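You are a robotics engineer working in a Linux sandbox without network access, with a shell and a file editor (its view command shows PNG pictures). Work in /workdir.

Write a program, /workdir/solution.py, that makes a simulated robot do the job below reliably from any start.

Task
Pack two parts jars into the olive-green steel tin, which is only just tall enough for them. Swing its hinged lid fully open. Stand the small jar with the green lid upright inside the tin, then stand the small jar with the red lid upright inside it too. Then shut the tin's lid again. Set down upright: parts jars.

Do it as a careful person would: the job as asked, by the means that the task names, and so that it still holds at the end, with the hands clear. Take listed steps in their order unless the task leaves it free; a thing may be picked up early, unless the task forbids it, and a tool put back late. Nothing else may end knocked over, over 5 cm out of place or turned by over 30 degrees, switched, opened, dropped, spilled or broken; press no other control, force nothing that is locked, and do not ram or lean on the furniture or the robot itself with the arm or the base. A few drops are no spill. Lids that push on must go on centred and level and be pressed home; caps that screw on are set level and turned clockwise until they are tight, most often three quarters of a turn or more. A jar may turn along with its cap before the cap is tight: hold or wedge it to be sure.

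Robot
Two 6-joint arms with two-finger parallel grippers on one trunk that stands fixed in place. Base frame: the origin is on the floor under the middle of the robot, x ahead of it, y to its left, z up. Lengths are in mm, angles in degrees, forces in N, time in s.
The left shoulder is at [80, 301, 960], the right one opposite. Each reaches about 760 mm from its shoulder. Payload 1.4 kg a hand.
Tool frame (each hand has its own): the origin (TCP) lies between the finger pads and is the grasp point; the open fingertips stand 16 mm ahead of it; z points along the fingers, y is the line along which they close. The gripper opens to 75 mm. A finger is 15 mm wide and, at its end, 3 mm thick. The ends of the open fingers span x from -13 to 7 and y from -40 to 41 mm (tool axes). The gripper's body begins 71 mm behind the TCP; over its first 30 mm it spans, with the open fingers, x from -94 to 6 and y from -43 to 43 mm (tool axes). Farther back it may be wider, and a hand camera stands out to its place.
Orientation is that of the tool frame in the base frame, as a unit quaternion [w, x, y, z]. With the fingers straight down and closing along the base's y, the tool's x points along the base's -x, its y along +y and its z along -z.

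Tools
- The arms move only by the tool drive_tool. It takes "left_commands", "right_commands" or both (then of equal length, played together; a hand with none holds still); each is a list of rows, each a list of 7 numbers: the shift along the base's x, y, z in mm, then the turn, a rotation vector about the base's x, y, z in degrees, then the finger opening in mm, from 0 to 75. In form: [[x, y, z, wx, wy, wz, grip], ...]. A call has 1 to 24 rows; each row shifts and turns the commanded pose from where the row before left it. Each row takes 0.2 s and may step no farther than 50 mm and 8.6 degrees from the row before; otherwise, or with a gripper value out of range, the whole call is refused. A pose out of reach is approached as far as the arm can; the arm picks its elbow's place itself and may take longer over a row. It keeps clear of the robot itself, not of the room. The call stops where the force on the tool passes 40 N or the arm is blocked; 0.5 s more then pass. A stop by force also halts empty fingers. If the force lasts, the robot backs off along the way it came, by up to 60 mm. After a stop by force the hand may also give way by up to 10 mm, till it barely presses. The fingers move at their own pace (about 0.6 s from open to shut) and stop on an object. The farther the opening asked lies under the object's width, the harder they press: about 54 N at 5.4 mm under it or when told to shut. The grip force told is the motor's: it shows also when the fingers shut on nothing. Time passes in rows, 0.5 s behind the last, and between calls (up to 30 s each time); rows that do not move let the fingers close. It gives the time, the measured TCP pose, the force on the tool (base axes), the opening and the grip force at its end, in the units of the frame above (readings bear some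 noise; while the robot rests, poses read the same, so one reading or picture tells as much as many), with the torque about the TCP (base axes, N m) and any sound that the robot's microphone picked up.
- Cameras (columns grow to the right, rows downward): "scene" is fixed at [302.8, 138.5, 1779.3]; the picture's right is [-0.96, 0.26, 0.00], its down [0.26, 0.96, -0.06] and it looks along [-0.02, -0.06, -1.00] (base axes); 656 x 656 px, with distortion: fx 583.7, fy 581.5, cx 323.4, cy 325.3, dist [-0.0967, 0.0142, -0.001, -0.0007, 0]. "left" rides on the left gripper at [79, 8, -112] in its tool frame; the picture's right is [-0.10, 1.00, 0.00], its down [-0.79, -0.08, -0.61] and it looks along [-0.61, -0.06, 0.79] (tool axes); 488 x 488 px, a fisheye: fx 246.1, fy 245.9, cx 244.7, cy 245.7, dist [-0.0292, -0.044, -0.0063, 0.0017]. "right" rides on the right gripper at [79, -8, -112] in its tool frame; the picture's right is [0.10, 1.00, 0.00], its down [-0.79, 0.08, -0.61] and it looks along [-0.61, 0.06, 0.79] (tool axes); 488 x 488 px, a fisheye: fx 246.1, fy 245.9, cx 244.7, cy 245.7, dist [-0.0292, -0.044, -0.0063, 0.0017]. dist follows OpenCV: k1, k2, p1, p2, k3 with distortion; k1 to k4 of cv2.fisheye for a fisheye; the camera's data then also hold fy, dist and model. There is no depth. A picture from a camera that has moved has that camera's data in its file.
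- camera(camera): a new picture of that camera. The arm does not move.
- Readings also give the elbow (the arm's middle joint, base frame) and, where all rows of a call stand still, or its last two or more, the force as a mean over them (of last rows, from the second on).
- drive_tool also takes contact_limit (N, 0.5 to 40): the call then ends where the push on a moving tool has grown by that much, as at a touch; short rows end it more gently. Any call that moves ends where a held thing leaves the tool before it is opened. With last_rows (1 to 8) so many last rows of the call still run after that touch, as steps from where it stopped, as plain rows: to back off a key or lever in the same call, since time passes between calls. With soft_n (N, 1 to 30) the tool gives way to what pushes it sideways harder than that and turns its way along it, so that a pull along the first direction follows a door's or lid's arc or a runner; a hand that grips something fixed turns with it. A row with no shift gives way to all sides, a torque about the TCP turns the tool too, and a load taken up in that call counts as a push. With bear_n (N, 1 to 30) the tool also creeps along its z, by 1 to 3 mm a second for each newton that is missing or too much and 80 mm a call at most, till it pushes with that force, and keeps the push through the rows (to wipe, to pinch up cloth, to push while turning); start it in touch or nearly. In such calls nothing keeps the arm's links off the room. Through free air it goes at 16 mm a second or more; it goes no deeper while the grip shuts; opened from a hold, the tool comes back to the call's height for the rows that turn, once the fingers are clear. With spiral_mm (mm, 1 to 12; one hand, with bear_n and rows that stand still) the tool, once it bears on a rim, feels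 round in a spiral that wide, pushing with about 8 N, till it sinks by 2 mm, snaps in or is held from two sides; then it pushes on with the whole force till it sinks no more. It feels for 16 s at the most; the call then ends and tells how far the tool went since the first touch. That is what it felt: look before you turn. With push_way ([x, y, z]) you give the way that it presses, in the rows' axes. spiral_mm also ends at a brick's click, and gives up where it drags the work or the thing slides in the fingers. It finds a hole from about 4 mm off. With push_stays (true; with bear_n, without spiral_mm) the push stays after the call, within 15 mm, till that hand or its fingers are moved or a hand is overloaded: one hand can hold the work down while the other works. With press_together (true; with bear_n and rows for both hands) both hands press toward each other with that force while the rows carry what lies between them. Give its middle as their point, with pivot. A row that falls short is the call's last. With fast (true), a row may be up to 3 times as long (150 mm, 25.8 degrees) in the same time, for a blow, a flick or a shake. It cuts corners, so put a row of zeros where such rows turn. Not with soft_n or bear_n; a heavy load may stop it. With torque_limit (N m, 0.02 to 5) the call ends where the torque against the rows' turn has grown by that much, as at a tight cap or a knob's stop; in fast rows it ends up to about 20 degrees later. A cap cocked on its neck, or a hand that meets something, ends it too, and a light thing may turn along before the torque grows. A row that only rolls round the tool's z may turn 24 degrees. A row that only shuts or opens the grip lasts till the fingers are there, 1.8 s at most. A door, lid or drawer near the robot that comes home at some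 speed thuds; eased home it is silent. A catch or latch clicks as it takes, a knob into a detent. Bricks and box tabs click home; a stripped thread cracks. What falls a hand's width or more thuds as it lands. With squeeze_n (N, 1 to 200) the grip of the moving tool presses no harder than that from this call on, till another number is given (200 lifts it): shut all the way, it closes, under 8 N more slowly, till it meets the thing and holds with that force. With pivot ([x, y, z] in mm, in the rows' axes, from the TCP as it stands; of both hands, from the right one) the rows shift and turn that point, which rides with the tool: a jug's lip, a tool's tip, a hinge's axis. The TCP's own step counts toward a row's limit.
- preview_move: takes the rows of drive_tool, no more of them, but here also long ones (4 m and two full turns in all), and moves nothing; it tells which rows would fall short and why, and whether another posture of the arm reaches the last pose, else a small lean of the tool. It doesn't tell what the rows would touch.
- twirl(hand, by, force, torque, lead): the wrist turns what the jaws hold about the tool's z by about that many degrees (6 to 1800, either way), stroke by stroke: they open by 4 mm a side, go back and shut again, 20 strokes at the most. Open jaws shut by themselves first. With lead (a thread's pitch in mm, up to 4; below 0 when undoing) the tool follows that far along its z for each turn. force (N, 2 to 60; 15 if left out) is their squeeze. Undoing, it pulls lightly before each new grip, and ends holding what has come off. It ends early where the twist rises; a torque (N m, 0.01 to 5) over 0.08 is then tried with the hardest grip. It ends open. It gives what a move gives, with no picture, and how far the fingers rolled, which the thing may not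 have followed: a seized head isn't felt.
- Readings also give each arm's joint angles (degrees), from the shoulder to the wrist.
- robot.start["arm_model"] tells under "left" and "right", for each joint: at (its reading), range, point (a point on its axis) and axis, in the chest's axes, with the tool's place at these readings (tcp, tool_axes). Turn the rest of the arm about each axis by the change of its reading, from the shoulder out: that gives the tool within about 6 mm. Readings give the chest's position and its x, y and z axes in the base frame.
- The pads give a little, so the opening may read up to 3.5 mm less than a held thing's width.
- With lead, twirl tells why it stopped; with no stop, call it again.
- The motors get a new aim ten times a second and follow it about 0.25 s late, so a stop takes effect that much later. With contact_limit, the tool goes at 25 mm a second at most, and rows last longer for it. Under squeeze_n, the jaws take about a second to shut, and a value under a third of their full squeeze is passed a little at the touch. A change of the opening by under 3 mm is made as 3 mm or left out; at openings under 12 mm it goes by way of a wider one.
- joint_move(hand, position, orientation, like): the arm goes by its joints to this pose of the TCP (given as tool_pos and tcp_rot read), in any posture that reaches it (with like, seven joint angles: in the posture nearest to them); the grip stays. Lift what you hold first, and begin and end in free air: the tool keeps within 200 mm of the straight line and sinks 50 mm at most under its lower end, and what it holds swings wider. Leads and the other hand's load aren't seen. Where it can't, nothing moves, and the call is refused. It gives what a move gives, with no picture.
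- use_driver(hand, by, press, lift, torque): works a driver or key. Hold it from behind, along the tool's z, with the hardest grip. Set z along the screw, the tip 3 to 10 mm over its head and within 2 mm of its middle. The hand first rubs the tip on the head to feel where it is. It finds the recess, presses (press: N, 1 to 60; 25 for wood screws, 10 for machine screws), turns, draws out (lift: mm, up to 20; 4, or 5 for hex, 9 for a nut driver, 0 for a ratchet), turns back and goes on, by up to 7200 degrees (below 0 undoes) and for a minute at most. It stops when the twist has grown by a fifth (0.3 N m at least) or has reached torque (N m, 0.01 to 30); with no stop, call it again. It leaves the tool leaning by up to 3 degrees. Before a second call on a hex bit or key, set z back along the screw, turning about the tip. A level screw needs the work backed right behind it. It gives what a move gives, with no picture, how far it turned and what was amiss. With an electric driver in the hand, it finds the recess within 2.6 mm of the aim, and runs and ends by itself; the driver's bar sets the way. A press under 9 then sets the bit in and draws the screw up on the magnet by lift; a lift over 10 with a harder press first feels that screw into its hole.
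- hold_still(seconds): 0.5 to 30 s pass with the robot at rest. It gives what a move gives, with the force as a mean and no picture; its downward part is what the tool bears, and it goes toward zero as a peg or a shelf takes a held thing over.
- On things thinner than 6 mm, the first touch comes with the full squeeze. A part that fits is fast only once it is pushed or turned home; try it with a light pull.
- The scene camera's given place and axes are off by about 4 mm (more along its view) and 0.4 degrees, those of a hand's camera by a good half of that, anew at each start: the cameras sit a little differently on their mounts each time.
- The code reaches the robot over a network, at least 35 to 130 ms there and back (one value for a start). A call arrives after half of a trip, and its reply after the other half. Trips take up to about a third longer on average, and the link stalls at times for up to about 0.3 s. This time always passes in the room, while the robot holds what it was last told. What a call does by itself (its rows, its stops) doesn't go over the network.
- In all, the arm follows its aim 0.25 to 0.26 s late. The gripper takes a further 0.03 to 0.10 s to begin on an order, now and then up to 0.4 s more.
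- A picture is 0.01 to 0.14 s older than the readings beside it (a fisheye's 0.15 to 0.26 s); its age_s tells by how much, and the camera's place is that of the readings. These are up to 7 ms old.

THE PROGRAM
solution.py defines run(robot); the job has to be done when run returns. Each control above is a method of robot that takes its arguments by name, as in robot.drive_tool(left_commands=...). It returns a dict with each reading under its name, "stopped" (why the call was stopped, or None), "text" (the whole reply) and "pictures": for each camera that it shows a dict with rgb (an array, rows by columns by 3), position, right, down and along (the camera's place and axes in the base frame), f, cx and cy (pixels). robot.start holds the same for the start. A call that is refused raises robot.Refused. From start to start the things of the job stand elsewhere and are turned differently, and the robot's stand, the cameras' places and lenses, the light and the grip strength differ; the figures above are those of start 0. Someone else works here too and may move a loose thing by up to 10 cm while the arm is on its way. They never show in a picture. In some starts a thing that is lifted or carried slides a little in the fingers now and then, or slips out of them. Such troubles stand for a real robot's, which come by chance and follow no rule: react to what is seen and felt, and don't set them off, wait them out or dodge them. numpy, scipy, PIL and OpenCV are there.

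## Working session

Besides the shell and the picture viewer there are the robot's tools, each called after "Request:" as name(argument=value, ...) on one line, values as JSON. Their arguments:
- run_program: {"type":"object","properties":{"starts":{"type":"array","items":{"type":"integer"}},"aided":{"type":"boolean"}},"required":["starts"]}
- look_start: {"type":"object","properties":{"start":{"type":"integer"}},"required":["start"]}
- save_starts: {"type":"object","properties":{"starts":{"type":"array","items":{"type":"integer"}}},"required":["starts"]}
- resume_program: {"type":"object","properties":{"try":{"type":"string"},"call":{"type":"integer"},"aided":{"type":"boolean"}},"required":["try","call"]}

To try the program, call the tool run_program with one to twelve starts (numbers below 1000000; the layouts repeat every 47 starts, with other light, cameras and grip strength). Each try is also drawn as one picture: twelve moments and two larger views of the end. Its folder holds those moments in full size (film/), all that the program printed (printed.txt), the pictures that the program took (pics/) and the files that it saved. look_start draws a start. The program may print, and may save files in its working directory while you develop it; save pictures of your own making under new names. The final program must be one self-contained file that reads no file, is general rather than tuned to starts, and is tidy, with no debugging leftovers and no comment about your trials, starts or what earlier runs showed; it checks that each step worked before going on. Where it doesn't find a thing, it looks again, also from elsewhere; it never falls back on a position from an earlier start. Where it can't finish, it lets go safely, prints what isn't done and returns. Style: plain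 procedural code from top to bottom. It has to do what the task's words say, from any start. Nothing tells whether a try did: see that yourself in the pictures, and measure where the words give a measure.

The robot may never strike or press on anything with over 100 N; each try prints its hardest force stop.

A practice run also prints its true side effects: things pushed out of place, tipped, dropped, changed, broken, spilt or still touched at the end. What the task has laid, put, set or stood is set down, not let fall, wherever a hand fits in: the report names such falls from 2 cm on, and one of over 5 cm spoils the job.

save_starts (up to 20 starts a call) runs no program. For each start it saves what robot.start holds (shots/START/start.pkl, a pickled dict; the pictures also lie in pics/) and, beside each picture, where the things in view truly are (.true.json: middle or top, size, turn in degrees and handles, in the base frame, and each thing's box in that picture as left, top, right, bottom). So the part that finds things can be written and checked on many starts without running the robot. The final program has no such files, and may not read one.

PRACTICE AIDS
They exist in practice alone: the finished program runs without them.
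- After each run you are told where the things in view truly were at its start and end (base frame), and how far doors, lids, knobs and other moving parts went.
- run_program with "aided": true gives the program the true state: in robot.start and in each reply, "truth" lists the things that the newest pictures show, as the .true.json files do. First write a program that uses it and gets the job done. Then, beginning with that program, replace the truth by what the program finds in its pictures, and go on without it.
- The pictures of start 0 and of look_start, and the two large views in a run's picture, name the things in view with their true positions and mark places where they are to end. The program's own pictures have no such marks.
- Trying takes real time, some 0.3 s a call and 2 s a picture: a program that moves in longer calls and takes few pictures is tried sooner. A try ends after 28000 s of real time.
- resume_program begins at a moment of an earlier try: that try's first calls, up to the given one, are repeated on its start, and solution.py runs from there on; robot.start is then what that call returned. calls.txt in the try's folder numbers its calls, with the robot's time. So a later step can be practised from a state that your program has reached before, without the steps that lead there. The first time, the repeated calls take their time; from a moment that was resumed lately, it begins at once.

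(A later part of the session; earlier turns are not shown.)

Request:
run_program(starts=[576239,483039,612056,857826,91916,413868,829729,730983])

```text
start 576239: the program ran to its end; ended at 228 s after 128 calls; force stops 0; side effects: none; picture: runs/054_start576239/film.png
truly, at the start (base frame, mm): battery tin lid middle [431.0, 3.0, 814.0], turned to -0.0 degrees (shut 0.0, open 100.0); M5 parts jar middle [519.0, -80.0, 777.0], turned -45.0 degrees; M3 parts jar middle [279.0, 160.0, 777.0], turned -45.0 degrees; red jar lid middle [279.0, 160.0, 802.0], turned -45.0 degrees; green jar lid middle [519.0, -80.0, 802.0], turned -45.0 degrees; steel battery tin middle [426.0, -1.0, 781.0], turned 124.0 degrees; blue jar lid middle [611.0, -144.0, 802.0], turned -45.0 degrees; M2 parts jar middle [611.0, -144.0, 777.0], turned -45.0 degrees; parts dish middle [412.0, 345.0, 762.0], turned -45.0 degrees; radio yaw gimbal middle [509.0, 306.0, 788.0], turned to 0.0 degrees (shut -25.0, open 25.0); circuit board middle [350.0, 393.0, 756.0], turned -53.0 degrees; radio controller middle [543.0, 275.0, 774.0], turned -45.0 degrees; radio roll gimbal middle [574.0, 241.0, 788.0], turned to 0.0 degrees (shut -25.0, open 25.0); circuit board middle [297.0, 446.0, 756.0], turned -39.0 degrees; battery checker middle [612.0, 117.0, 766.0], turned 45.0 degrees
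truly, at the end (base frame, mm): battery tin lid middle [428.0, -3.0, 814.0], turned to -0.0 degrees (shut 0.0, open 100.0); steel battery tin top [424.0, -6.0, 752.0], turned 123.0 degrees; circuit board middle [297.0, 446.0, 756.0], turned -39.0 degrees; circuit board middle [350.0, 393.0, 756.0], turned -53.0 degrees; nail brush middle [449.0, 499.0, 767.0], turned 35.0 degrees; parts dish middle [412.0, 345.0, 762.0], turned -45.0 degrees; radio throttle stick middle [501.0, 297.0, 811.0], turned to -25.0 degrees (shut -25.0, open 25.0); insulating tape middle [502.0, 432.0, 759.0], turned -45.0 degrees; radio arm switch middle [523.0, 337.0, 803.0], turned to -20.0 degrees (shut -20.0, open 20.0); radio yaw gimbal middle [509.0, 306.0, 788.0], turned to 0.0 degrees (shut -25.0, open 25.0); radio power button middle [539.0, 270.0, 792.0], slid to -0.0 (shut 0.0, open 2.0); radio controller middle [543.0, 275.0, 774.0], turned -45.0 degrees; broken propeller piece middle [594.0, 446.0, 753.0], turned -15.0 degrees; radio pitch stick middle [574.0, 241.0, 814.0], turned to -0.0 degrees (shut -25.0, open 25.0); hex driver middle [623.0, 575.0, 757.0], turned 45.0 degrees; radio roll gimbal middle [574.0, 241.0, 788.0], turned to 0.0 degrees (shut -25.0, open 25.0)
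truly, parts that move: battery tin lid turns from 0 (shut) to 100 (open) degrees: -0 at the start, -0 to 100 on the way, -0 at the end; radio yaw gimbal turns from -25 (shut) to 25 (open) degrees: 0 at the start, 0 to 0 on the way, 0 at the end; radio roll gimbal turns from -25 (shut) to 25 (open) degrees: 0 at the start, 0 to 0 on the way, 0 at the end; brass wool slides from 0 (shut) to 7 (open) mm: -0 at the start, -0 to -0 on the way, -0 at the end; radio throttle stick turns from -25 (shut) to 25 (open) degrees: -25 at the start, -25 to -25 on the way, -25 at the end; radio arm switch turns from -20 (shut) to 20 (open) degrees: -20 at the start, -20 to -20 on the way, -20 at the end; radio pitch stick turns from -25 (shut) to 25 (open) degrees: -0 at the start, -0 to -0 on the way, -0 at the end; radio power button slides from 0 (shut) to 2 (open) mm: -0 at the start, -0 to -0 on the way, -0 at the end
Done: both jars stand in the tin and its lid is shut.

start 483039: the program ran to its end; ended at 207 s after 119 calls; force stops 0; side effects: none; picture: runs/054_start483039/film.png
truly, at the start (base frame, mm): battery tin lid middle [487.0, 22.0, 814.0], turned to -0.0 degrees (shut 0.0, open 100.0); M5 parts jar middle [592.0, -129.0, 777.0], turned -45.0 degrees; M3 parts jar middle [351.0, 111.0, 777.0], turned -45.0 degrees; red jar lid middle [351.0, 111.0, 802.0], turned -45.0 degrees; steel battery tin middle [491.0, 27.0, 781.0], turned -35.0 degrees; green jar lid middle [592.0, -129.0, 802.0], turned -45.0 degrees; parts dish middle [483.0, 344.0, 762.0], turned -45.0 degrees; circuit board middle [421.0, 392.0, 756.0], turned -53.0 degrees; radio throttle stick middle [571.0, 297.0, 811.0], turned to -25.0 degrees (shut -25.0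, open 25.0); circuit board middle [368.0, 445.0, 756.0], turned -39.0 degrees; radio yaw gimbal middle [580.0, 305.0, 788.0], turned to 0.0 degrees (shut -25.0, open 25.0)
truly, at the end (base frame, mm): battery tin lid middle [490.0, 26.0, 814.0], turned to -0.0 degrees (shut 0.0, open 100.0); steel battery tin top [493.0, 30.0, 752.0], turned -34.0 degrees; circuit board middle [368.0, 445.0, 756.0], turned -39.0 degrees; soldering iron middle [384.0, 624.0, 790.0], turned 45.0 degrees; circuit board middle [421.0, 392.0, 756.0], turned -53.0 degrees; solder wire tube middle [455.0, 537.0, 757.0], turned 25.0 degrees; iron stand middle [375.0, 615.0, 775.0], turned -45.0 degrees; soldering iron cord middle [214.0, 647.0, 756.0]; parts dish middle [483.0, 344.0, 762.0], turned -45.0 degrees; nail brush middle [520.0, 499.0, 767.0], turned 35.0 degrees; radio throttle stick middle [571.0, 297.0, 811.0], turned to -25.0 degrees (shut -25.0, open 25.0); brass wool middle [513.0, 633.0, 769.0], slid to -0.0 (shut 0.0, open 7.0); insulating tape middle [573.0, 431.0, 759.0], turned -45.0 degrees; brass wool tip cleaner middle [513.0, 633.0, 761.0], turned -45.0 degrees; radio yaw gimbal middle [580.0, 305.0, 788.0], turned to 0.0 degrees (shut -25.0, open 25.0); soldering station middle [375.0, 799.0, 785.0], turned -45.0 degrees
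truly, parts that move: battery tin lid turns from 0 (shut) to 100 (open) degrees: -0 at the start, -0 to 99.5 on the way, -0 at the end; radio throttle stick turns from -25 (shut) to 25 (open) degrees: -25 at the start, -25 to -25 on the way, -25 at the end; radio yaw gimbal turns from -25 (shut) to 25 (open) degrees: 0 at the start, 0 to 0 on the way, 0 at the end; brass wool slides from 0 (shut) to 7 (open) mm: -0 at the start, -0 to -0 on the way, -0 at the end; radio pitch stick turns from -25 (shut) to 25 (open) degrees: -0 at the start, -0 to -0 on the way, -0 at the end; radio roll gimbal turns from -25 (shut) to 25 (open) degrees: 0 at the start, 0 to 0 on the way, 0 at the end; radio power button slides from 0 (shut) to 2 (open) mm: -0 at the start, -0 to -0 on the way, -0 at the end; radio beeper switch turns from -20 (shut) to 20 (open) degrees: -20 at the start, -20 to -20 on the way, -20 at the end
Done: both jars stand in the tin and its lid is shut.

start 612056: the program ran to its end; ended at 212 s after 122 calls; force stops 0; side effects: none; picture: runs/054_start612056/film.png
truly, at the start (base frame, mm): battery tin lid middle [535.0, 10.0, 814.0], turned to -0.0 degrees (shut 0.0, open 100.0); M5 parts jar middle [597.0, -158.0, 777.0], turned -45.0 degrees; M3 parts jar middle [356.0, 82.0, 777.0], turned -45.0 degrees; red jar lid middle [356.0, 82.0, 802.0], turned -45.0 degrees; green jar lid middle [597.0, -158.0, 802.0], turned -45.0 degrees; steel battery tin middle [537.0, 4.0, 781.0], turned -159.0 degrees; circuit board middle [474.0, 269.0, 756.0], turned -39.0 degrees; circuit board middle [527.0, 216.0, 756.0], turned -53.0 degrees; parts dish middle [589.0, 168.0, 762.0], turned -45.0 degrees; blue jar lid middle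 [689.0, -222.0, 802.0], turned -45.0 degrees
truly, at the end (base frame, mm): battery tin lid middle [536.0, 3.0, 814.0], turned to -0.0 degrees (shut 0.0, open 100.0); M5 parts jar middle [497.0, -6.0, 779.0], turned -52.0 degrees; steel battery tin top [538.0, -3.0, 752.0], turned -161.0 degrees; M3 parts jar middle [559.0, 18.0, 779.0], turned -1.0 degrees; circuit board middle [474.0, 269.0, 756.0], turned -39.0 degrees; circuit board middle [527.0, 216.0, 756.0], turned -53.0 degrees
truly, parts that move: battery tin lid turns from 0 (shut) to 100 (open) degrees: -0 at the start, -0 to 99.8 on the way, -0 at the end; soldering temperature dial turns from -125 (shut) to 125 (open) degrees: -125 at the start, -125 to -125 on the way, -125 at the end; brass wool slides from 0 (shut) to 7 (open) mm: -0 at the start, -0 to -0 on the way, -0 at the end; radio throttle stick turns from -25 (shut) to 25 (open) degrees: -25 at the start, -25 to -25 on the way, -25 at the end; radio yaw gimbal turns from -25 (shut) to 25 (open) degrees: 0 at the start, 0 to 0 on the way, 0 at the end; radio power button slides from 0 (shut) to 2 (open) mm: -0 at the start, -0 to -0 on the way, -0 at the end; radio arm switch turns from -20 (shut) to 20 (open) degrees: -20 at the start, -20 to -20 on the way, -20 at the end; radio pitch stick turns from -25 (shut) to 25 (open) degrees: -0 at the start, -0 to -0 on the way, -0 at the end
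Done: both jars stand in the tin and its lid is shut.

start 857826: the program ran to its end; ended at 213 s after 123 calls; force stops 0; side effects: none; picture: runs/054_start857826/film.png
truly, at the start (base frame, mm): battery tin lid middle [510.0, 67.0, 814.0], turned to -0.0 degrees (shut 0.0, open 100.0); M5 parts jar middle [543.0, -178.0, 777.0], turned -45.0 degrees; M3 parts jar middle [303.0, 62.0, 777.0], turned -45.0 degrees; red jar lid middle [303.0, 62.0, 802.0], turned -45.0 degrees; steel battery tin middle [506.0, 63.0, 781.0], turned 134.0 degrees; radio throttle stick middle [536.0, 262.0, 811.0], turned to -25.0 degrees (shut -25.0, open 25.0); parts dish middle [447.0, 309.0, 762.0], turned -45.0 degrees; circuit board middle [385.0, 357.0, 756.0], turned -53.0 degrees; radio yaw gimbal middle [544.0, 270.0, 788.0], turned to 0.0 degrees (shut -25.0, open 25.0); green jar lid middle [543.0, -178.0, 802.0], turned -45.0 degrees; radio power button middle [574.0, 235.0, 792.0], slid to -0.0 (shut 0.0, open 2.0); radio pitch stick middle [609.0, 205.0, 814.0], turned to -0.0 degrees (shut -25.0, open 25.0); radio controller middle [579.0, 240.0, 774.0], turned -45.0 degrees; circuit board middle [332.0, 410.0, 756.0], turned -39.0 degrees; radio roll gimbal middle [609.0, 205.0, 788.0], turned to 0.0 degrees (shut -25.0, open 25.0); battery checker middle [647.0, 82.0, 766.0], turned 45.0 degrees
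truly, at the end (base frame, mm): battery tin lid middle [509.0, 66.0, 814.0], turned to -0.0 degrees (shut 0.0, open 100.0); steel battery tin top [505.0, 62.0, 752.0], turned 133.0 degrees; circuit board middle [332.0, 410.0, 756.0], turned -39.0 degrees; circuit board middle [385.0, 357.0, 756.0], turned -53.0 degrees; solder wire tube middle [419.0, 501.0, 757.0], turned 25.0 degrees; nail brush middle [484.0, 463.0, 767.0], turned 35.0 degrees; parts dish middle [447.0, 309.0, 762.0], turned -45.0 degrees; insulating tape middle [537.0, 396.0, 759.0], turned -45.0 degrees; radio throttle stick middle [536.0, 262.0, 811.0], turned to -25.0 degrees (shut -25.0, open 25.0); radio arm switch middle [559.0, 302.0, 803.0], turned to -20.0 degrees (shut -20.0, open 20.0); radio yaw gimbal middle [544.0, 270.0, 788.0], turned to 0.0 degrees (shut -25.0, open 25.0); radio power button middle [574.0, 235.0, 792.0], slid to -0.0 (shut 0.0, open 2.0)
truly, parts that move: battery tin lid turns from 0 (shut) to 100 (open) degrees: -0 at the start, -0 to 96.6 on the way, -0 at the end; radio throttle stick turns from -25 (shut) to 25 (open) degrees: -25 at the start, -25 to -25 on the way, -25 at the end; radio yaw gimbal turns from -25 (shut) to 25 (open) degrees: 0 at the start, 0 to 0 on the way, 0 at the end; radio power button slides from 0 (shut) to 2 (open) mm: -0 at the start, -0 to -0 on the way, -0 at the end; radio pitch stick turns from -25 (shut) to 25 (open) degrees: -0 at the start, -0 to -0 on the way, -0 at the end; radio roll gimbal turns from -25 (shut) to 25 (open) degrees: 0 at the start, 0 to 0 on the way, 0 at the end; brass wool slides from 0 (shut) to 7 (open) mm: -0 at the start, -0 to -0 on the way, -0 at the end; radio beeper switch turns from -20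 (shut) to 20 (open) degrees: -20 at the start, -20 to -20 on the way, -20 at the end
Done: both jars stand in the tin and its lid is shut.

start 91916: the program ran to its end; ended at 297 s after 158 calls; force stops 0; side effects: none; picture: runs/054_start91916/film.png
truly, at the start (base frame, mm): battery tin lid middle [529.0, -178.0, 814.0], turned to -0.0 degrees (shut 0.0, open 100.0); M5 parts jar middle [672.0, -304.0, 777.0], turned -45.0 degrees; M3 parts jar middle [431.0, -64.0, 777.0], turned -45.0 degrees; circuit board middle [332.0, 339.0, 756.0], turned -39.0 degrees; circuit board middle [385.0, 286.0, 756.0], turned -53.0 degrees; parts dish middle [448.0, 238.0, 762.0], turned -45.0 degrees; solder wire tube middle [420.0, 431.0, 757.0], turned 25.0 degrees; soldering iron middle [348.0, 518.0, 790.0], turned 45.0 degrees; red jar lid middle [431.0, -64.0, 802.0], turned -45.0 degrees; nail brush middle [484.0, 392.0, 767.0], turned 35.0 degrees; radio throttle stick middle [536.0, 191.0, 811.0], turned to -25.0 degrees (shut -25.0, open 25.0); iron stand middle [339.0, 509.0, 775.0], turned -45.0 degrees; steel battery tin middle [530.0, -184.0, 781.0], turned -163.0 degrees; radio yaw gimbal middle [544.0, 199.0, 788.0], turned to 0.0 degrees (shut -25.0, open 25.0); insulating tape middle [537.0, 325.0, 759.0], turned -45.0 degrees; radio power button middle [574.0, 164.0, 792.0], slid to -0.0 (shut 0.0, open 2.0)
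truly, at the end (base frame, mm): battery tin lid middle [536.0, -189.0, 814.0], turned to -0.0 degrees (shut 0.0, open 100.0); M5 parts jar middle [575.0, -189.0, 779.0], turned -78.0 degrees; steel battery tin top [537.0, -194.0, 752.0], turned -169.0 degrees; M3 parts jar middle [497.0, -194.0, 779.0], turned 26.0 degrees; soldering iron middle [348.0, 518.0, 790.0], turned 45.0 degrees; iron stand middle [339.0, 509.0, 775.0], turned -45.0 degrees; circuit board middle [332.0, 339.0, 756.0], turned -39.0 degrees; soldering iron cord middle [178.0, 541.0, 756.0]; soldering station switch middle [340.0, 649.0, 833.0], turned to -20.0 degrees (shut -20.0, open 20.0); solder wire tube middle [420.0, 431.0, 757.0], turned 25.0 degrees; circuit board middle [385.0, 286.0, 756.0], turned -53.0 degrees; soldering temperature dial middle [307.0, 692.0, 828.0], turned to -125.0 degrees (shut -125.0, open 125.0); nail brush middle [484.0, 392.0, 767.0], turned 35.0 degrees; brass wool middle [477.0, 527.0, 769.0], slid to -0.0 (shut 0.0, open 7.0); brass wool tip cleaner middle [477.0, 527.0, 761.0], turned -45.0 degrees; soldering station middle [339.0, 693.0, 785.0], turned -45.0 degrees
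truly, parts that move: battery tin lid turns from 0 (shut) to 100 (open) degrees: -0 at the start, -0 to 98.7 on the way, -0 at the end; radio throttle stick turns from -25 (shut) to 25 (open) degrees: -25 at the start, -25 to -25 on the way, -25 at the end; radio yaw gimbal turns from -25 (shut) to 25 (open) degrees: 0 at the start, 0 to 0 on the way, 0 at the end; radio power button slides from 0 (shut) to 2 (open) mm: -0 at the start, -0 to -0 on the way, -0 at the end; soldering station switch turns from -20 (shut) to 20 (open) degrees: -20 at the start, -20 to -20 on the way, -20 at the end; soldering temperature dial turns from -125 (shut) to 125 (open) degrees: -125 at the start, -125 to -125 on the way, -125 at the end; brass wool slides from 0 (shut) to 7 (open) mm: -0 at the start, -0 to -0 on the way, -0 at the end; radio arm switch turns from -20 (shut) to 20 (open) degrees: -20 at the start, -20 to -20 on the way, -20 at the end
Done: both jars stand in the tin and its lid is shut.

start 413868: the program ran to its end; ended at 191 s after 113 calls; force stops 0; side effects: none; picture: runs/054_start413868/film.png
truly, at the start (base frame, mm): battery tin lid middle [381.0, 65.0, 814.0], turned to -0.0 degrees (shut 0.0, open 100.0); M5 parts jar middle [483.0, -45.0, 777.0], turned -45.0 degrees; M3 parts jar middle [243.0, 196.0, 777.0], turned -45.0 degrees; red jar lid middle [243.0, 196.0, 802.0], turned -45.0 degrees; steel battery tin middle [380.0, 71.0, 781.0], turned 4.0 degrees; green jar lid middle [483.0, -45.0, 802.0], turned -45.0 degrees; radio throttle stick middle [501.0, 297.0, 811.0], turned to -25.0 degrees (shut -25.0, open 25.0); parts dish middle [412.0, 344.0, 762.0], turned -45.0 degrees; circuit board middle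 [350.0, 392.0, 756.0], turned -53.0 degrees; radio yaw gimbal middle [509.0, 305.0, 788.0], turned to 0.0 degrees (shut -25.0, open 25.0); radio power button middle [539.0, 270.0, 792.0], slid to -0.0 (shut 0.0, open 2.0); radio pitch stick middle [574.0, 240.0, 814.0], turned to -0.0 degrees (shut -25.0, open 25.0); radio controller middle [543.0, 275.0, 774.0], turned -45.0 degrees; radio roll gimbal middle [574.0, 240.0, 788.0], turned to 0.0 degrees (shut -25.0, open 25.0); circuit board middle [297.0, 445.0, 756.0], turned -39.0 degrees; blue jar lid middle [575.0, -108.0, 802.0], turned -45.0 degrees
truly, at the end (base frame, mm): battery tin lid middle [381.0, 67.0, 814.0], turned to -0.0 degrees (shut 0.0, open 100.0); circuit board middle [297.0, 445.0, 756.0], turned -39.0 degrees; circuit board middle [350.0, 392.0, 756.0], turned -53.0 degrees; soldering iron middle [313.0, 624.0, 790.0], turned 45.0 degrees; solder wire tube middle [384.0, 537.0, 757.0], turned 25.0 degrees; iron stand middle [304.0, 615.0, 775.0], turned -45.0 degrees; parts dish middle [412.0, 344.0, 762.0], turned -45.0 degrees; nail brush middle [449.0, 499.0, 767.0], turned 35.0 degrees; radio throttle stick middle [501.0, 297.0, 811.0], turned to -25.0 degrees (shut -25.0, open 25.0); soldering iron cord middle [143.0, 647.0, 756.0]; insulating tape middle [502.0, 431.0, 759.0], turned -45.0 degrees; radio arm switch middle [524.0, 337.0, 803.0], turned to -20.0 degrees (shut -20.0, open 20.0); brass wool middle [442.0, 633.0, 769.0], slid to -0.0 (shut 0.0, open 7.0); radio yaw gimbal middle [509.0, 305.0, 788.0], turned to 0.0 degrees (shut -25.0, open 25.0); brass wool tip cleaner middle [442.0, 633.0, 761.0], turned -45.0 degrees; radio power button middle [539.0, 270.0, 792.0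], slid to -0.0 (shut 0.0, open 2.0)
truly, parts that move: battery tin lid turns from 0 (shut) to 100 (open) degrees: -0 at the start, -0 to 100 on the way, -0 at the end; radio throttle stick turns from -25 (shut) to 25 (open) degrees: -25 at the start, -25 to -25 on the way, -25 at the end; radio yaw gimbal turns from -25 (shut) to 25 (open) degrees: 0 at the start, 0 to 0 on the way, 0 at the end; radio power button slides from 0 (shut) to 2 (open) mm: -0 at the start, -0 to -0 on the way, -0 at the end; radio pitch stick turns from -25 (shut) to 25 (open) degrees: -0 at the start, -0 to -0 on the way, -0 at the end; radio roll gimbal turns from -25 (shut) to 25 (open) degrees: 0 at the start, 0 to 0 on the way, 0 at the end; brass wool slides from 0 (shut) to 7 (open) mm: -0 at the start, -0 to -0 on the way, -0 at the end; radio arm switch turns from -20 (shut) to 20 (open) degrees: -20 at the start, -20 to -20 on the way, -20 at the end
Done: both jars stand in the tin and its lid is shut.

start 829729: the program ran to its end; ended at 230 s after 127 calls; force stops 0; side effects: none; picture: runs/054_start829729/film.png
truly, at the start (base frame, mm): battery tin lid middle [492.0, 89.0, 814.0], turned to -0.0 degrees (shut 0.0, open 100.0); M5 parts jar middle [564.0, -54.0, 777.0], turned -45.0 degrees; M3 parts jar middle [323.0, 186.0, 777.0], turned -45.0 degrees; red jar lid middle [323.0, 186.0, 802.0], turned -45.0 degrees; steel battery tin middle [488.0, 92.0, 781.0], turned 52.0 degrees; green jar lid middle [564.0, -54.0, 802.0], turned -45.0 degrees; circuit board middle [456.0, 357.0, 756.0], turned -53.0 degrees; circuit board middle [403.0, 410.0, 756.0], turned -39.0 degrees; parts dish middle [518.0, 309.0, 762.0], turned -45.0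 degrees; radio throttle stick middle [607.0, 262.0, 811.0], turned to -25.0 degrees (shut -25.0, open 25.0); radio yaw gimbal middle [615.0, 270.0, 788.0], turned to 0.0 degrees (shut -25.0, open 25.0); blue jar lid middle [656.0, -118.0, 802.0], turned -45.0 degrees; radio power button middle [645.0, 235.0, 792.0], slid to -0.0 (shut 0.0, open 2.0)
truly, at the end (base frame, mm): battery tin lid middle [489.0, 91.0, 814.0], turned to -0.0 degrees (shut 0.0, open 100.0); circuit board middle [403.0, 410.0, 756.0], turned -39.0 degrees; soldering iron middle [419.0, 589.0, 790.0], turned 45.0 degrees; soldering iron cord middle [249.0, 612.0, 756.0]; iron stand middle [410.0, 580.0, 775.0], turned -45.0 degrees; circuit board middle [456.0, 357.0, 756.0], turned -53.0 degrees; solder wire tube middle [490.0, 501.0, 757.0], turned 25.0 degrees; soldering station switch middle [411.0, 720.0, 833.0], turned to -20.0 degrees (shut -20.0, open 20.0); nail brush middle [555.0, 463.0, 767.0], turned 35.0 degrees; parts dish middle [518.0, 309.0, 762.0], turned -45.0 degrees; soldering temperature dial middle [377.0, 762.0, 828.0], turned to -125.0 degrees (shut -125.0, open 125.0); brass wool middle [548.0, 598.0, 769.0], slid to -0.0 (shut 0.0, open 7.0); brass wool tip cleaner middle [548.0, 598.0, 761.0], turned -45.0 degrees; soldering station middle [410.0, 764.0, 785.0], turned -45.0 degrees; insulating tape middle [608.0, 396.0, 759.0], turned -45.0 degrees; radio throttle stick middle [607.0, 262.0, 811.0], turned to -25.0 degrees (shut -25.0, open 25.0)
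truly, parts that move: battery tin lid turns from 0 (shut) to 100 (open) degrees: -0 at the start, -0 to 99.3 on the way, -0 at the end; radio throttle stick turns from -25 (shut) to 25 (open) degrees: -25 at the start, -25 to -25 on the way, -25 at the end; radio yaw gimbal turns from -25 (shut) to 25 (open) degrees: 0 at the start, 0 to 0 on the way, 0 at the end; radio power button slides from 0 (shut) to 2 (open) mm: -0 at the start, -0 to -0 on the way, -0 at the end; soldering station switch turns from -20 (shut) to 20 (open) degrees: -20 at the start, -20 to -20 on the way, -20 at the end; soldering temperature dial turns from -125 (shut) to 125 (open) degrees: -125 at the start, -125 to -125 on the way, -125 at the end; brass wool slides from 0 (shut) to 7 (open) mm: -0 at the start, -0 to -0 on the way, -0 at the end; radio pitch stick turns from -25 (shut) to 25 (open) degrees: -0 at the start, -0 to -0 on the way, -0 at the end
Done: both jars stand in the tin and its lid is shut.

start 730983: the program ran to its end; ended at 290 s after 159 calls; force stops 0; side effects: none; picture: runs/054_start730983/film.png
truly, at the start (base frame, mm): battery tin lid middle [577.0, -35.0, 814.0], turned to -0.0 degrees (shut 0.0, open 100.0); M5 parts jar middle [647.0, -208.0, 777.0], turned -45.0 degrees; M3 parts jar middle [407.0, 32.0, 777.0], turned -45.0 degrees; red jar lid middle [407.0, 32.0, 802.0], turned -45.0 degrees; circuit board middle [421.0, 322.0, 756.0], turned -53.0 degrees; parts dish middle [483.0, 274.0, 762.0], turned -45.0 degrees; radio throttle stick middle [571.0, 227.0, 811.0], turned to -25.0 degrees (shut -25.0, open 25.0); steel battery tin middle [572.0, -32.0, 781.0], turned 58.0 degrees; circuit board middle [368.0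, 375.0, 756.0], turned -39.0 degrees; green jar lid middle [647.0, -208.0, 802.0], turned -45.0 degrees; radio yaw gimbal middle [580.0, 235.0, 788.0], turned to 0.0 degrees (shut -25.0, open 25.0); radio power button middle [609.0, 200.0, 792.0], slid to -0.0 (shut 0.0, open 2.0); radio controller middle [614.0, 204.0, 774.0], turned -45.0 degrees; radio arm switch middle [594.0, 266.0, 803.0], turned to -20.0 degrees (shut -20.0, open 20.0); radio pitch stick middle [645.0, 170.0, 814.0], turned to -0.0 degrees (shut -25.0, open 25.0)
truly, at the end (base frame, mm): battery tin lid middle [573.0, -22.0, 814.0], turned to -0.0 degrees (shut 0.0, open 100.0); M3 parts jar middle [593.0, -3.0, 779.0], turned 56.0 degrees; soldering iron middle [384.0, 553.0, 790.0], turned 45.0 degrees; circuit board middle [368.0, 375.0, 756.0], turned -39.0 degrees; soldering iron cord middle [213.0, 576.0, 756.0]; iron stand middle [375.0, 545.0, 775.0], turned -45.0 degrees; solder wire tube middle [455.0, 466.0, 757.0], turned 25.0 degrees; circuit board middle [421.0, 322.0, 756.0], turned -53.0 degrees; soldering station switch middle [376.0, 684.0, 833.0], turned to -20.0 degrees (shut -20.0, open 20.0); soldering temperature dial middle [342.0, 727.0, 828.0], turned to -125.0 degrees (shut -125.0, open 125.0); nail brush middle [520.0, 428.0, 767.0], turned 35.0 degrees; brass wool middle [512.0, 562.0, 769.0], slid to -0.0 (shut 0.0, open 7.0); parts dish middle [483.0, 274.0, 762.0], turned -45.0 degrees; brass wool tip cleaner middle [512.0, 562.0, 761.0], turned -45.0 degrees; soldering station middle [374.0, 728.0, 785.0], turned -45.0 degrees; insulating tape middle [573.0, 361.0, 759.0], turned -45.0 degrees
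truly, parts that move: battery tin lid turns from 0 (shut) to 100 (open) degrees: -0 at the start, -0 to 99.2 on the way, -0 at the end; radio throttle stick turns from -25 (shut) to 25 (open) degrees: -25 at the start, -25 to -25 on the way, -25 at the end; radio yaw gimbal turns from -25 (shut) to 25 (open) degrees: 0 at the start, 0 to 0 on the way, 0 at the end; radio power button slides from 0 (shut) to 2 (open) mm: -0 at the start, -0 to -0 on the way, -0 at the end; radio arm switch turns from -20 (shut) to 20 (open) degrees: -20 at the start, -20 to -20 on the way, -20 at the end; radio pitch stick turns from -25 (shut) to 25 (open) degrees: -0 at the start, -0 to -0 on the way, -0 at the end; soldering station switch turns from -20 (shut) to 20 (open) degrees: -20 at the start, -20 to -20 on the way, -20 at the end; soldering temperature dial turns from -125 (shut) to 125 (open) degrees: -125 at the start, -125 to -125 on the way, -125 at the end
Done: both jars stand in the tin and its lid is shut.
```

```bash
cd /workdir && ls runs/054_start730983/ runs/054_start730983/pics | head -80; cat runs/054_start730983/printed.txt; cat dev/mont.py; tail -30 runs/054_start730983/calls.txt | cut -c1-160
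```

```text
runs/054_start730983/:
calls.txt
film
film.png
pics
printed.txt
solution.py

runs/054_start730983/pics:
000_left.json
000_left.png
000_right.json
000_right.png
000_scene.json
000_scene.png
004_scene.json
004_scene.png
008_scene.json
008_scene.png
012_left.json
012_left.png
019_right.json
019_right.png
024_right.json
024_right.png
036_right.json
036_right.png
042_right.json
042_right.png
046_scene.json
046_scene.png
050_scene.json
050_scene.png
055_left.json
055_left.png
062_right.json
062_right.png
068_right.json
068_right.png
080_right.json
080_right.png
097_right.json
097_right.png
101_right.json
101_right.png
103_scene.json
103_scene.png
106_scene.json
106_scene.png
109_left.json
109_left.png
116_right.json
116_right.png
120_right.json
120_right.png
139_right.json
139_right.png
156_right.json
156_right.png
159_right.json
159_right.png
163_scene.json
163_scene.png
167_right.json
167_right.png
173_right.json
173_right.png
186_right.json
186_right.png
189_scene.json
189_scene.png
Done: both jars stand in the tin and its lid is shut.
import sys,cv2,numpy as np
out=sys.argv[1];cols=int(sys.argv[2]);sz=int(sys.argv[3]);ims=[]
for f in sys.argv[4:]:
    i=cv2.imread(f);i=cv2.resize(i,(sz,int(sz*i.shape[0]/i.shape[1])),interpolation=cv2.INTER_CUBIC if sz>i.shape[1] else cv2.INTER_AREA)
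    cv2.putText(i,f.split('/')[-1],(2,12),0,0.45,(0,255,255),1);ims.append(i)
while len(ims)%cols: ims.append(ims[0]*0)
cv2.imwrite(out,np.vstack([np.hstack(ims[i:i+cols]) for i in range(0,len(ims),cols)]))
130 233.6 s camera
131 236.2 s drive_tool
132 237.0 s drive_tool
133 237.2 s camera
134 242.9 s drive_tool
135 243.8 s drive_tool
136 243.9 s camera
137 250.4 s drive_tool
138 254.0 s drive_tool
139 254.8 s drive_tool
140 254.9 s camera
141 257.0 s drive_tool
142 258.0 s drive_tool
143 259.0 s drive_tool
144 259.8 s drive_tool
145 259.9 s camera
146 261.8 s drive_tool
147 262.9 s drive_tool
148 264.5 s drive_tool
149 265.6 s drive_tool
150 268.4 s drive_tool
151 273.9 s drive_tool
152 276.0 s drive_tool
153 279.6 s drive_tool
154 281.0 s drive_tool
155 283.7 s drive_tool
156 284.5 s drive_tool
157 284.6 s camera
158 290.0 s drive_tool
159 290.1 s camera
```

```bash
cd /workdir && grep -n "^def " solution.py | awk -F'[ (]' '{printf "%s ", $2}'; echo; sed -n '/^def run(/,$p' solution.py
```

```text
turn turn_about turn_vector steps_of make_pose shifted apply into length unit yaw_of middle_of lying_jar lid_frame bar_place tin_boxes solve_arm finger_balls hand_balls arm_balls body_balls project sample masked make_view ray_meets_box metal_outline tin_outline jar_outline cap_outline body_outline outline_pixels search_bench fit_outline from_above ring_mean peaks_of find_edge handle_evidence slack_of match_tin find_tin locate_tin find_standing_jar find_lying_jar find_jar locate_jar tool_pose joint_room obstacles_in gaps gap_to_columns jar_balls shortfall pose_cost backed_off turn_between handle_poses tin_between plan_lead holds_at summed_cost pick_manner hides_jar pick_cost place_cost is_inside is_upright stands_in_tin from_edge slots_in spots_on_bench plan_transfer with_tin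 with_jar loose_jars plan_packing plan_relay plan_turning plan_release job_cost may_slide plan_tin_place read_pose make_rig joints_of pose_of width_of is_holding nearest_joints subdivide take_up_aim send_rows come_to_rest drive move rise back_away settle set_fingers clearance_at plan_travel travel look calibrate folded parks_for park swing_arms_aside views_of_bench survey sight_tin pinch_handle lead_handle grip_jar take_jar sight_load feel_for_floor clings let_go set_jar_down confirm_packed stand_in_tin put_on_bench rise_from_lost_jar pack_next_jar deal_with_load give_up run 
def run(robot):
    """Look the bench over, take the one step that what is seen calls for, and repeat till the job is seen done."""
    rig = make_rig(robot)
    world = {"tin": make_pose([0, 0, -1000.0]), "angle": 0.0, "jars": {}, "packed": [], "bare": [], "edge": None,
             "in doubt": False}
    home = last_tin = None
    touched = False
    swings = carries = stuck = 0
    slack = 1.0
    for _ in range(30):
        missing = survey(rig, world)
        loaded = [hand for hand in HANDS if is_holding(rig, hand)]
        if missing and not loaded:
            return give_up(rig, world, " and ".join(missing) + " could not be found")
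        home = world["tin"] if home is None else home if touched else world["tin"] @ np.linalg.inv(last_tin) @ home
        last_tin, touched = world["tin"], False
        carries = carries + 1 if loaded else 0
        if loaded:
            deal_with_load(rig, world, loaded[0], carries < 3 and not missing)
        elif any(colour not in world["jars"] for colour in loose_jars(world)):
            continue    # it has slipped out since the last picture
        elif loose_jars(world) and world["angle"] < LID_OPEN - 3.5 - 3 * max(swings - 1, 0):
            place = plan_tin_place(world) if world["angle"] < 5 else world["tin"]
            touched = lead_handle(rig, world, place, LID_OPEN if place is world["tin"] else 0.0)
            swings = swings + touched if world["angle"] > 80 else 0
        elif loose_jars(world):
            stuck = 0 if pack_next_jar(rig, world) else stuck + 1
            if stuck > 2:
                return give_up(rig, world, f"no hand can take the {loose_jars(world)[0]} jar into the tin")
            if stuck == 2 and plan_tin_place({**world, "angle": 0.0}) is not world["tin"]:
                touched = lead_handle(rig, world, world["tin"], -1.0)
        elif world["angle"] > 3.0:
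            touched = lead_handle(rig, world, world["tin"], -1.0)
        elif length((world["tin"] - home)[:2, 3]) > 22 * slack or turn_between(world["tin"], home) > 12 * slack:
            touched = lead_handle(rig, world, home, 0.0)
            slack = min(slack + 0.25, 2.0)
        else:
            print("Done: both jars stand in the tin and its lid is shut.")
            return
    give_up(rig, world, "too many steps have failed")
```

```bash
cd /workdir && cat > dev/packed.py <<'EOF'
"""montage: for each run the last scene picture that shows the red and the green cap close together, and the very last"""
import sys, glob, cv2, numpy as np
def blobs(mask):
    mask = cv2.morphologyEx(mask.astype(np.uint8), cv2.MORPH_OPEN, np.ones((7, 7), np.uint8))
    n, _, st, ce = cv2.connectedComponentsWithStats(mask)
    return [ce[i] for i in range(1, n) if 150 < st[i, 4] < 900]
tiles = []
for run in sys.argv[1:]:
    files = sorted(glob.glob(run + '/pics/*_scene.png'))
    hit = None
    for f in files[::-1]:
        im = cv2.imread(f); b, g, r = [im[..., k].astype(int) for k in range(3)]
        reds, greens = blobs((r > g + 50) & (r > b + 50)), blobs((g > r + 45) & (g > b + 20))
        pairs = [(p + q) / 2 for p in reds for q in greens if np.hypot(*(p - q)) < 60]
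        if pairs:
            hit = f, pairs[0]; break
    if hit is None:
        print('no picture with both', run); continue
    row = []
    for f in (hit[0], files[-1]):
        im = cv2.getRectSubPix(cv2.imread(f), (130, 130), tuple(map(float, hit[1])))
        row.append(cv2.resize(im, (150, 150), interpolation=cv2.INTER_CUBIC))
    t = np.hstack(row); cv2.putText(t, run.split('start')[-1], (2, 12), 0, 0.45, (0, 255, 255), 1)
    tiles.append(t)
while len(tiles) % 4: tiles.append(tiles[0] * 0)
cv2.imwrite('pics/a.png', np.vstack([np.hstack(tiles[i:i + 4]) for i in range(0, len(tiles), 4)]))
EOF
python3 dev/packed.py runs/052_* runs/053_* runs/054_*
```

```text
no picture with both runs/052_start11670
no picture with both runs/053_start292766
no picture with both runs/053_start304765
no picture with both runs/053_start482935
no picture with both runs/053_start951711
no picture with both runs/054_start576239
no picture with both runs/054_start612056
no picture with both runs/054_start730983
no picture with both runs/054_start857826
```

View /workdir/pics/a.png

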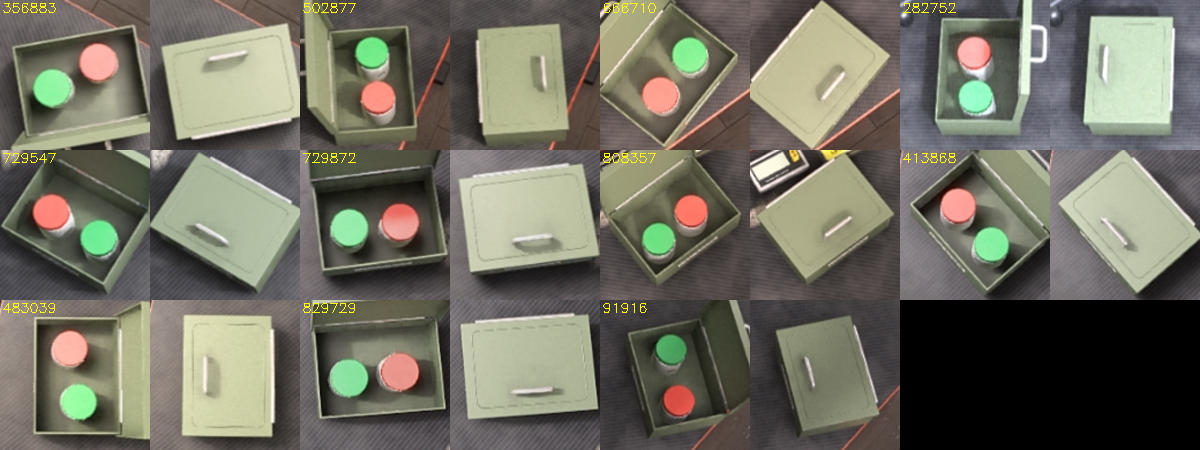

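```bash
cd /workdir && sed -i 's/150 < st\[i, 4\] < 900/120 < st[i, 4] < 2500/; s/< 60\]/< 80]/; s/(r > g + 50) \& (r > b + 50)/(r > g + 35) \& (r > b + 35) \& (r > 130)/; s/(130, 130)/(160, 160)/' dev/packed.py && python3 dev/packed.py runs/052_start11670 runs/053_start292766 runs/053_start304765 runs/053_start482935 runs/053_start951711 runs/054_start576239 runs/054_start612056 runs/054_start730983 runs/054_start857826
```

```text
no picture with both runs/053_start482935
```

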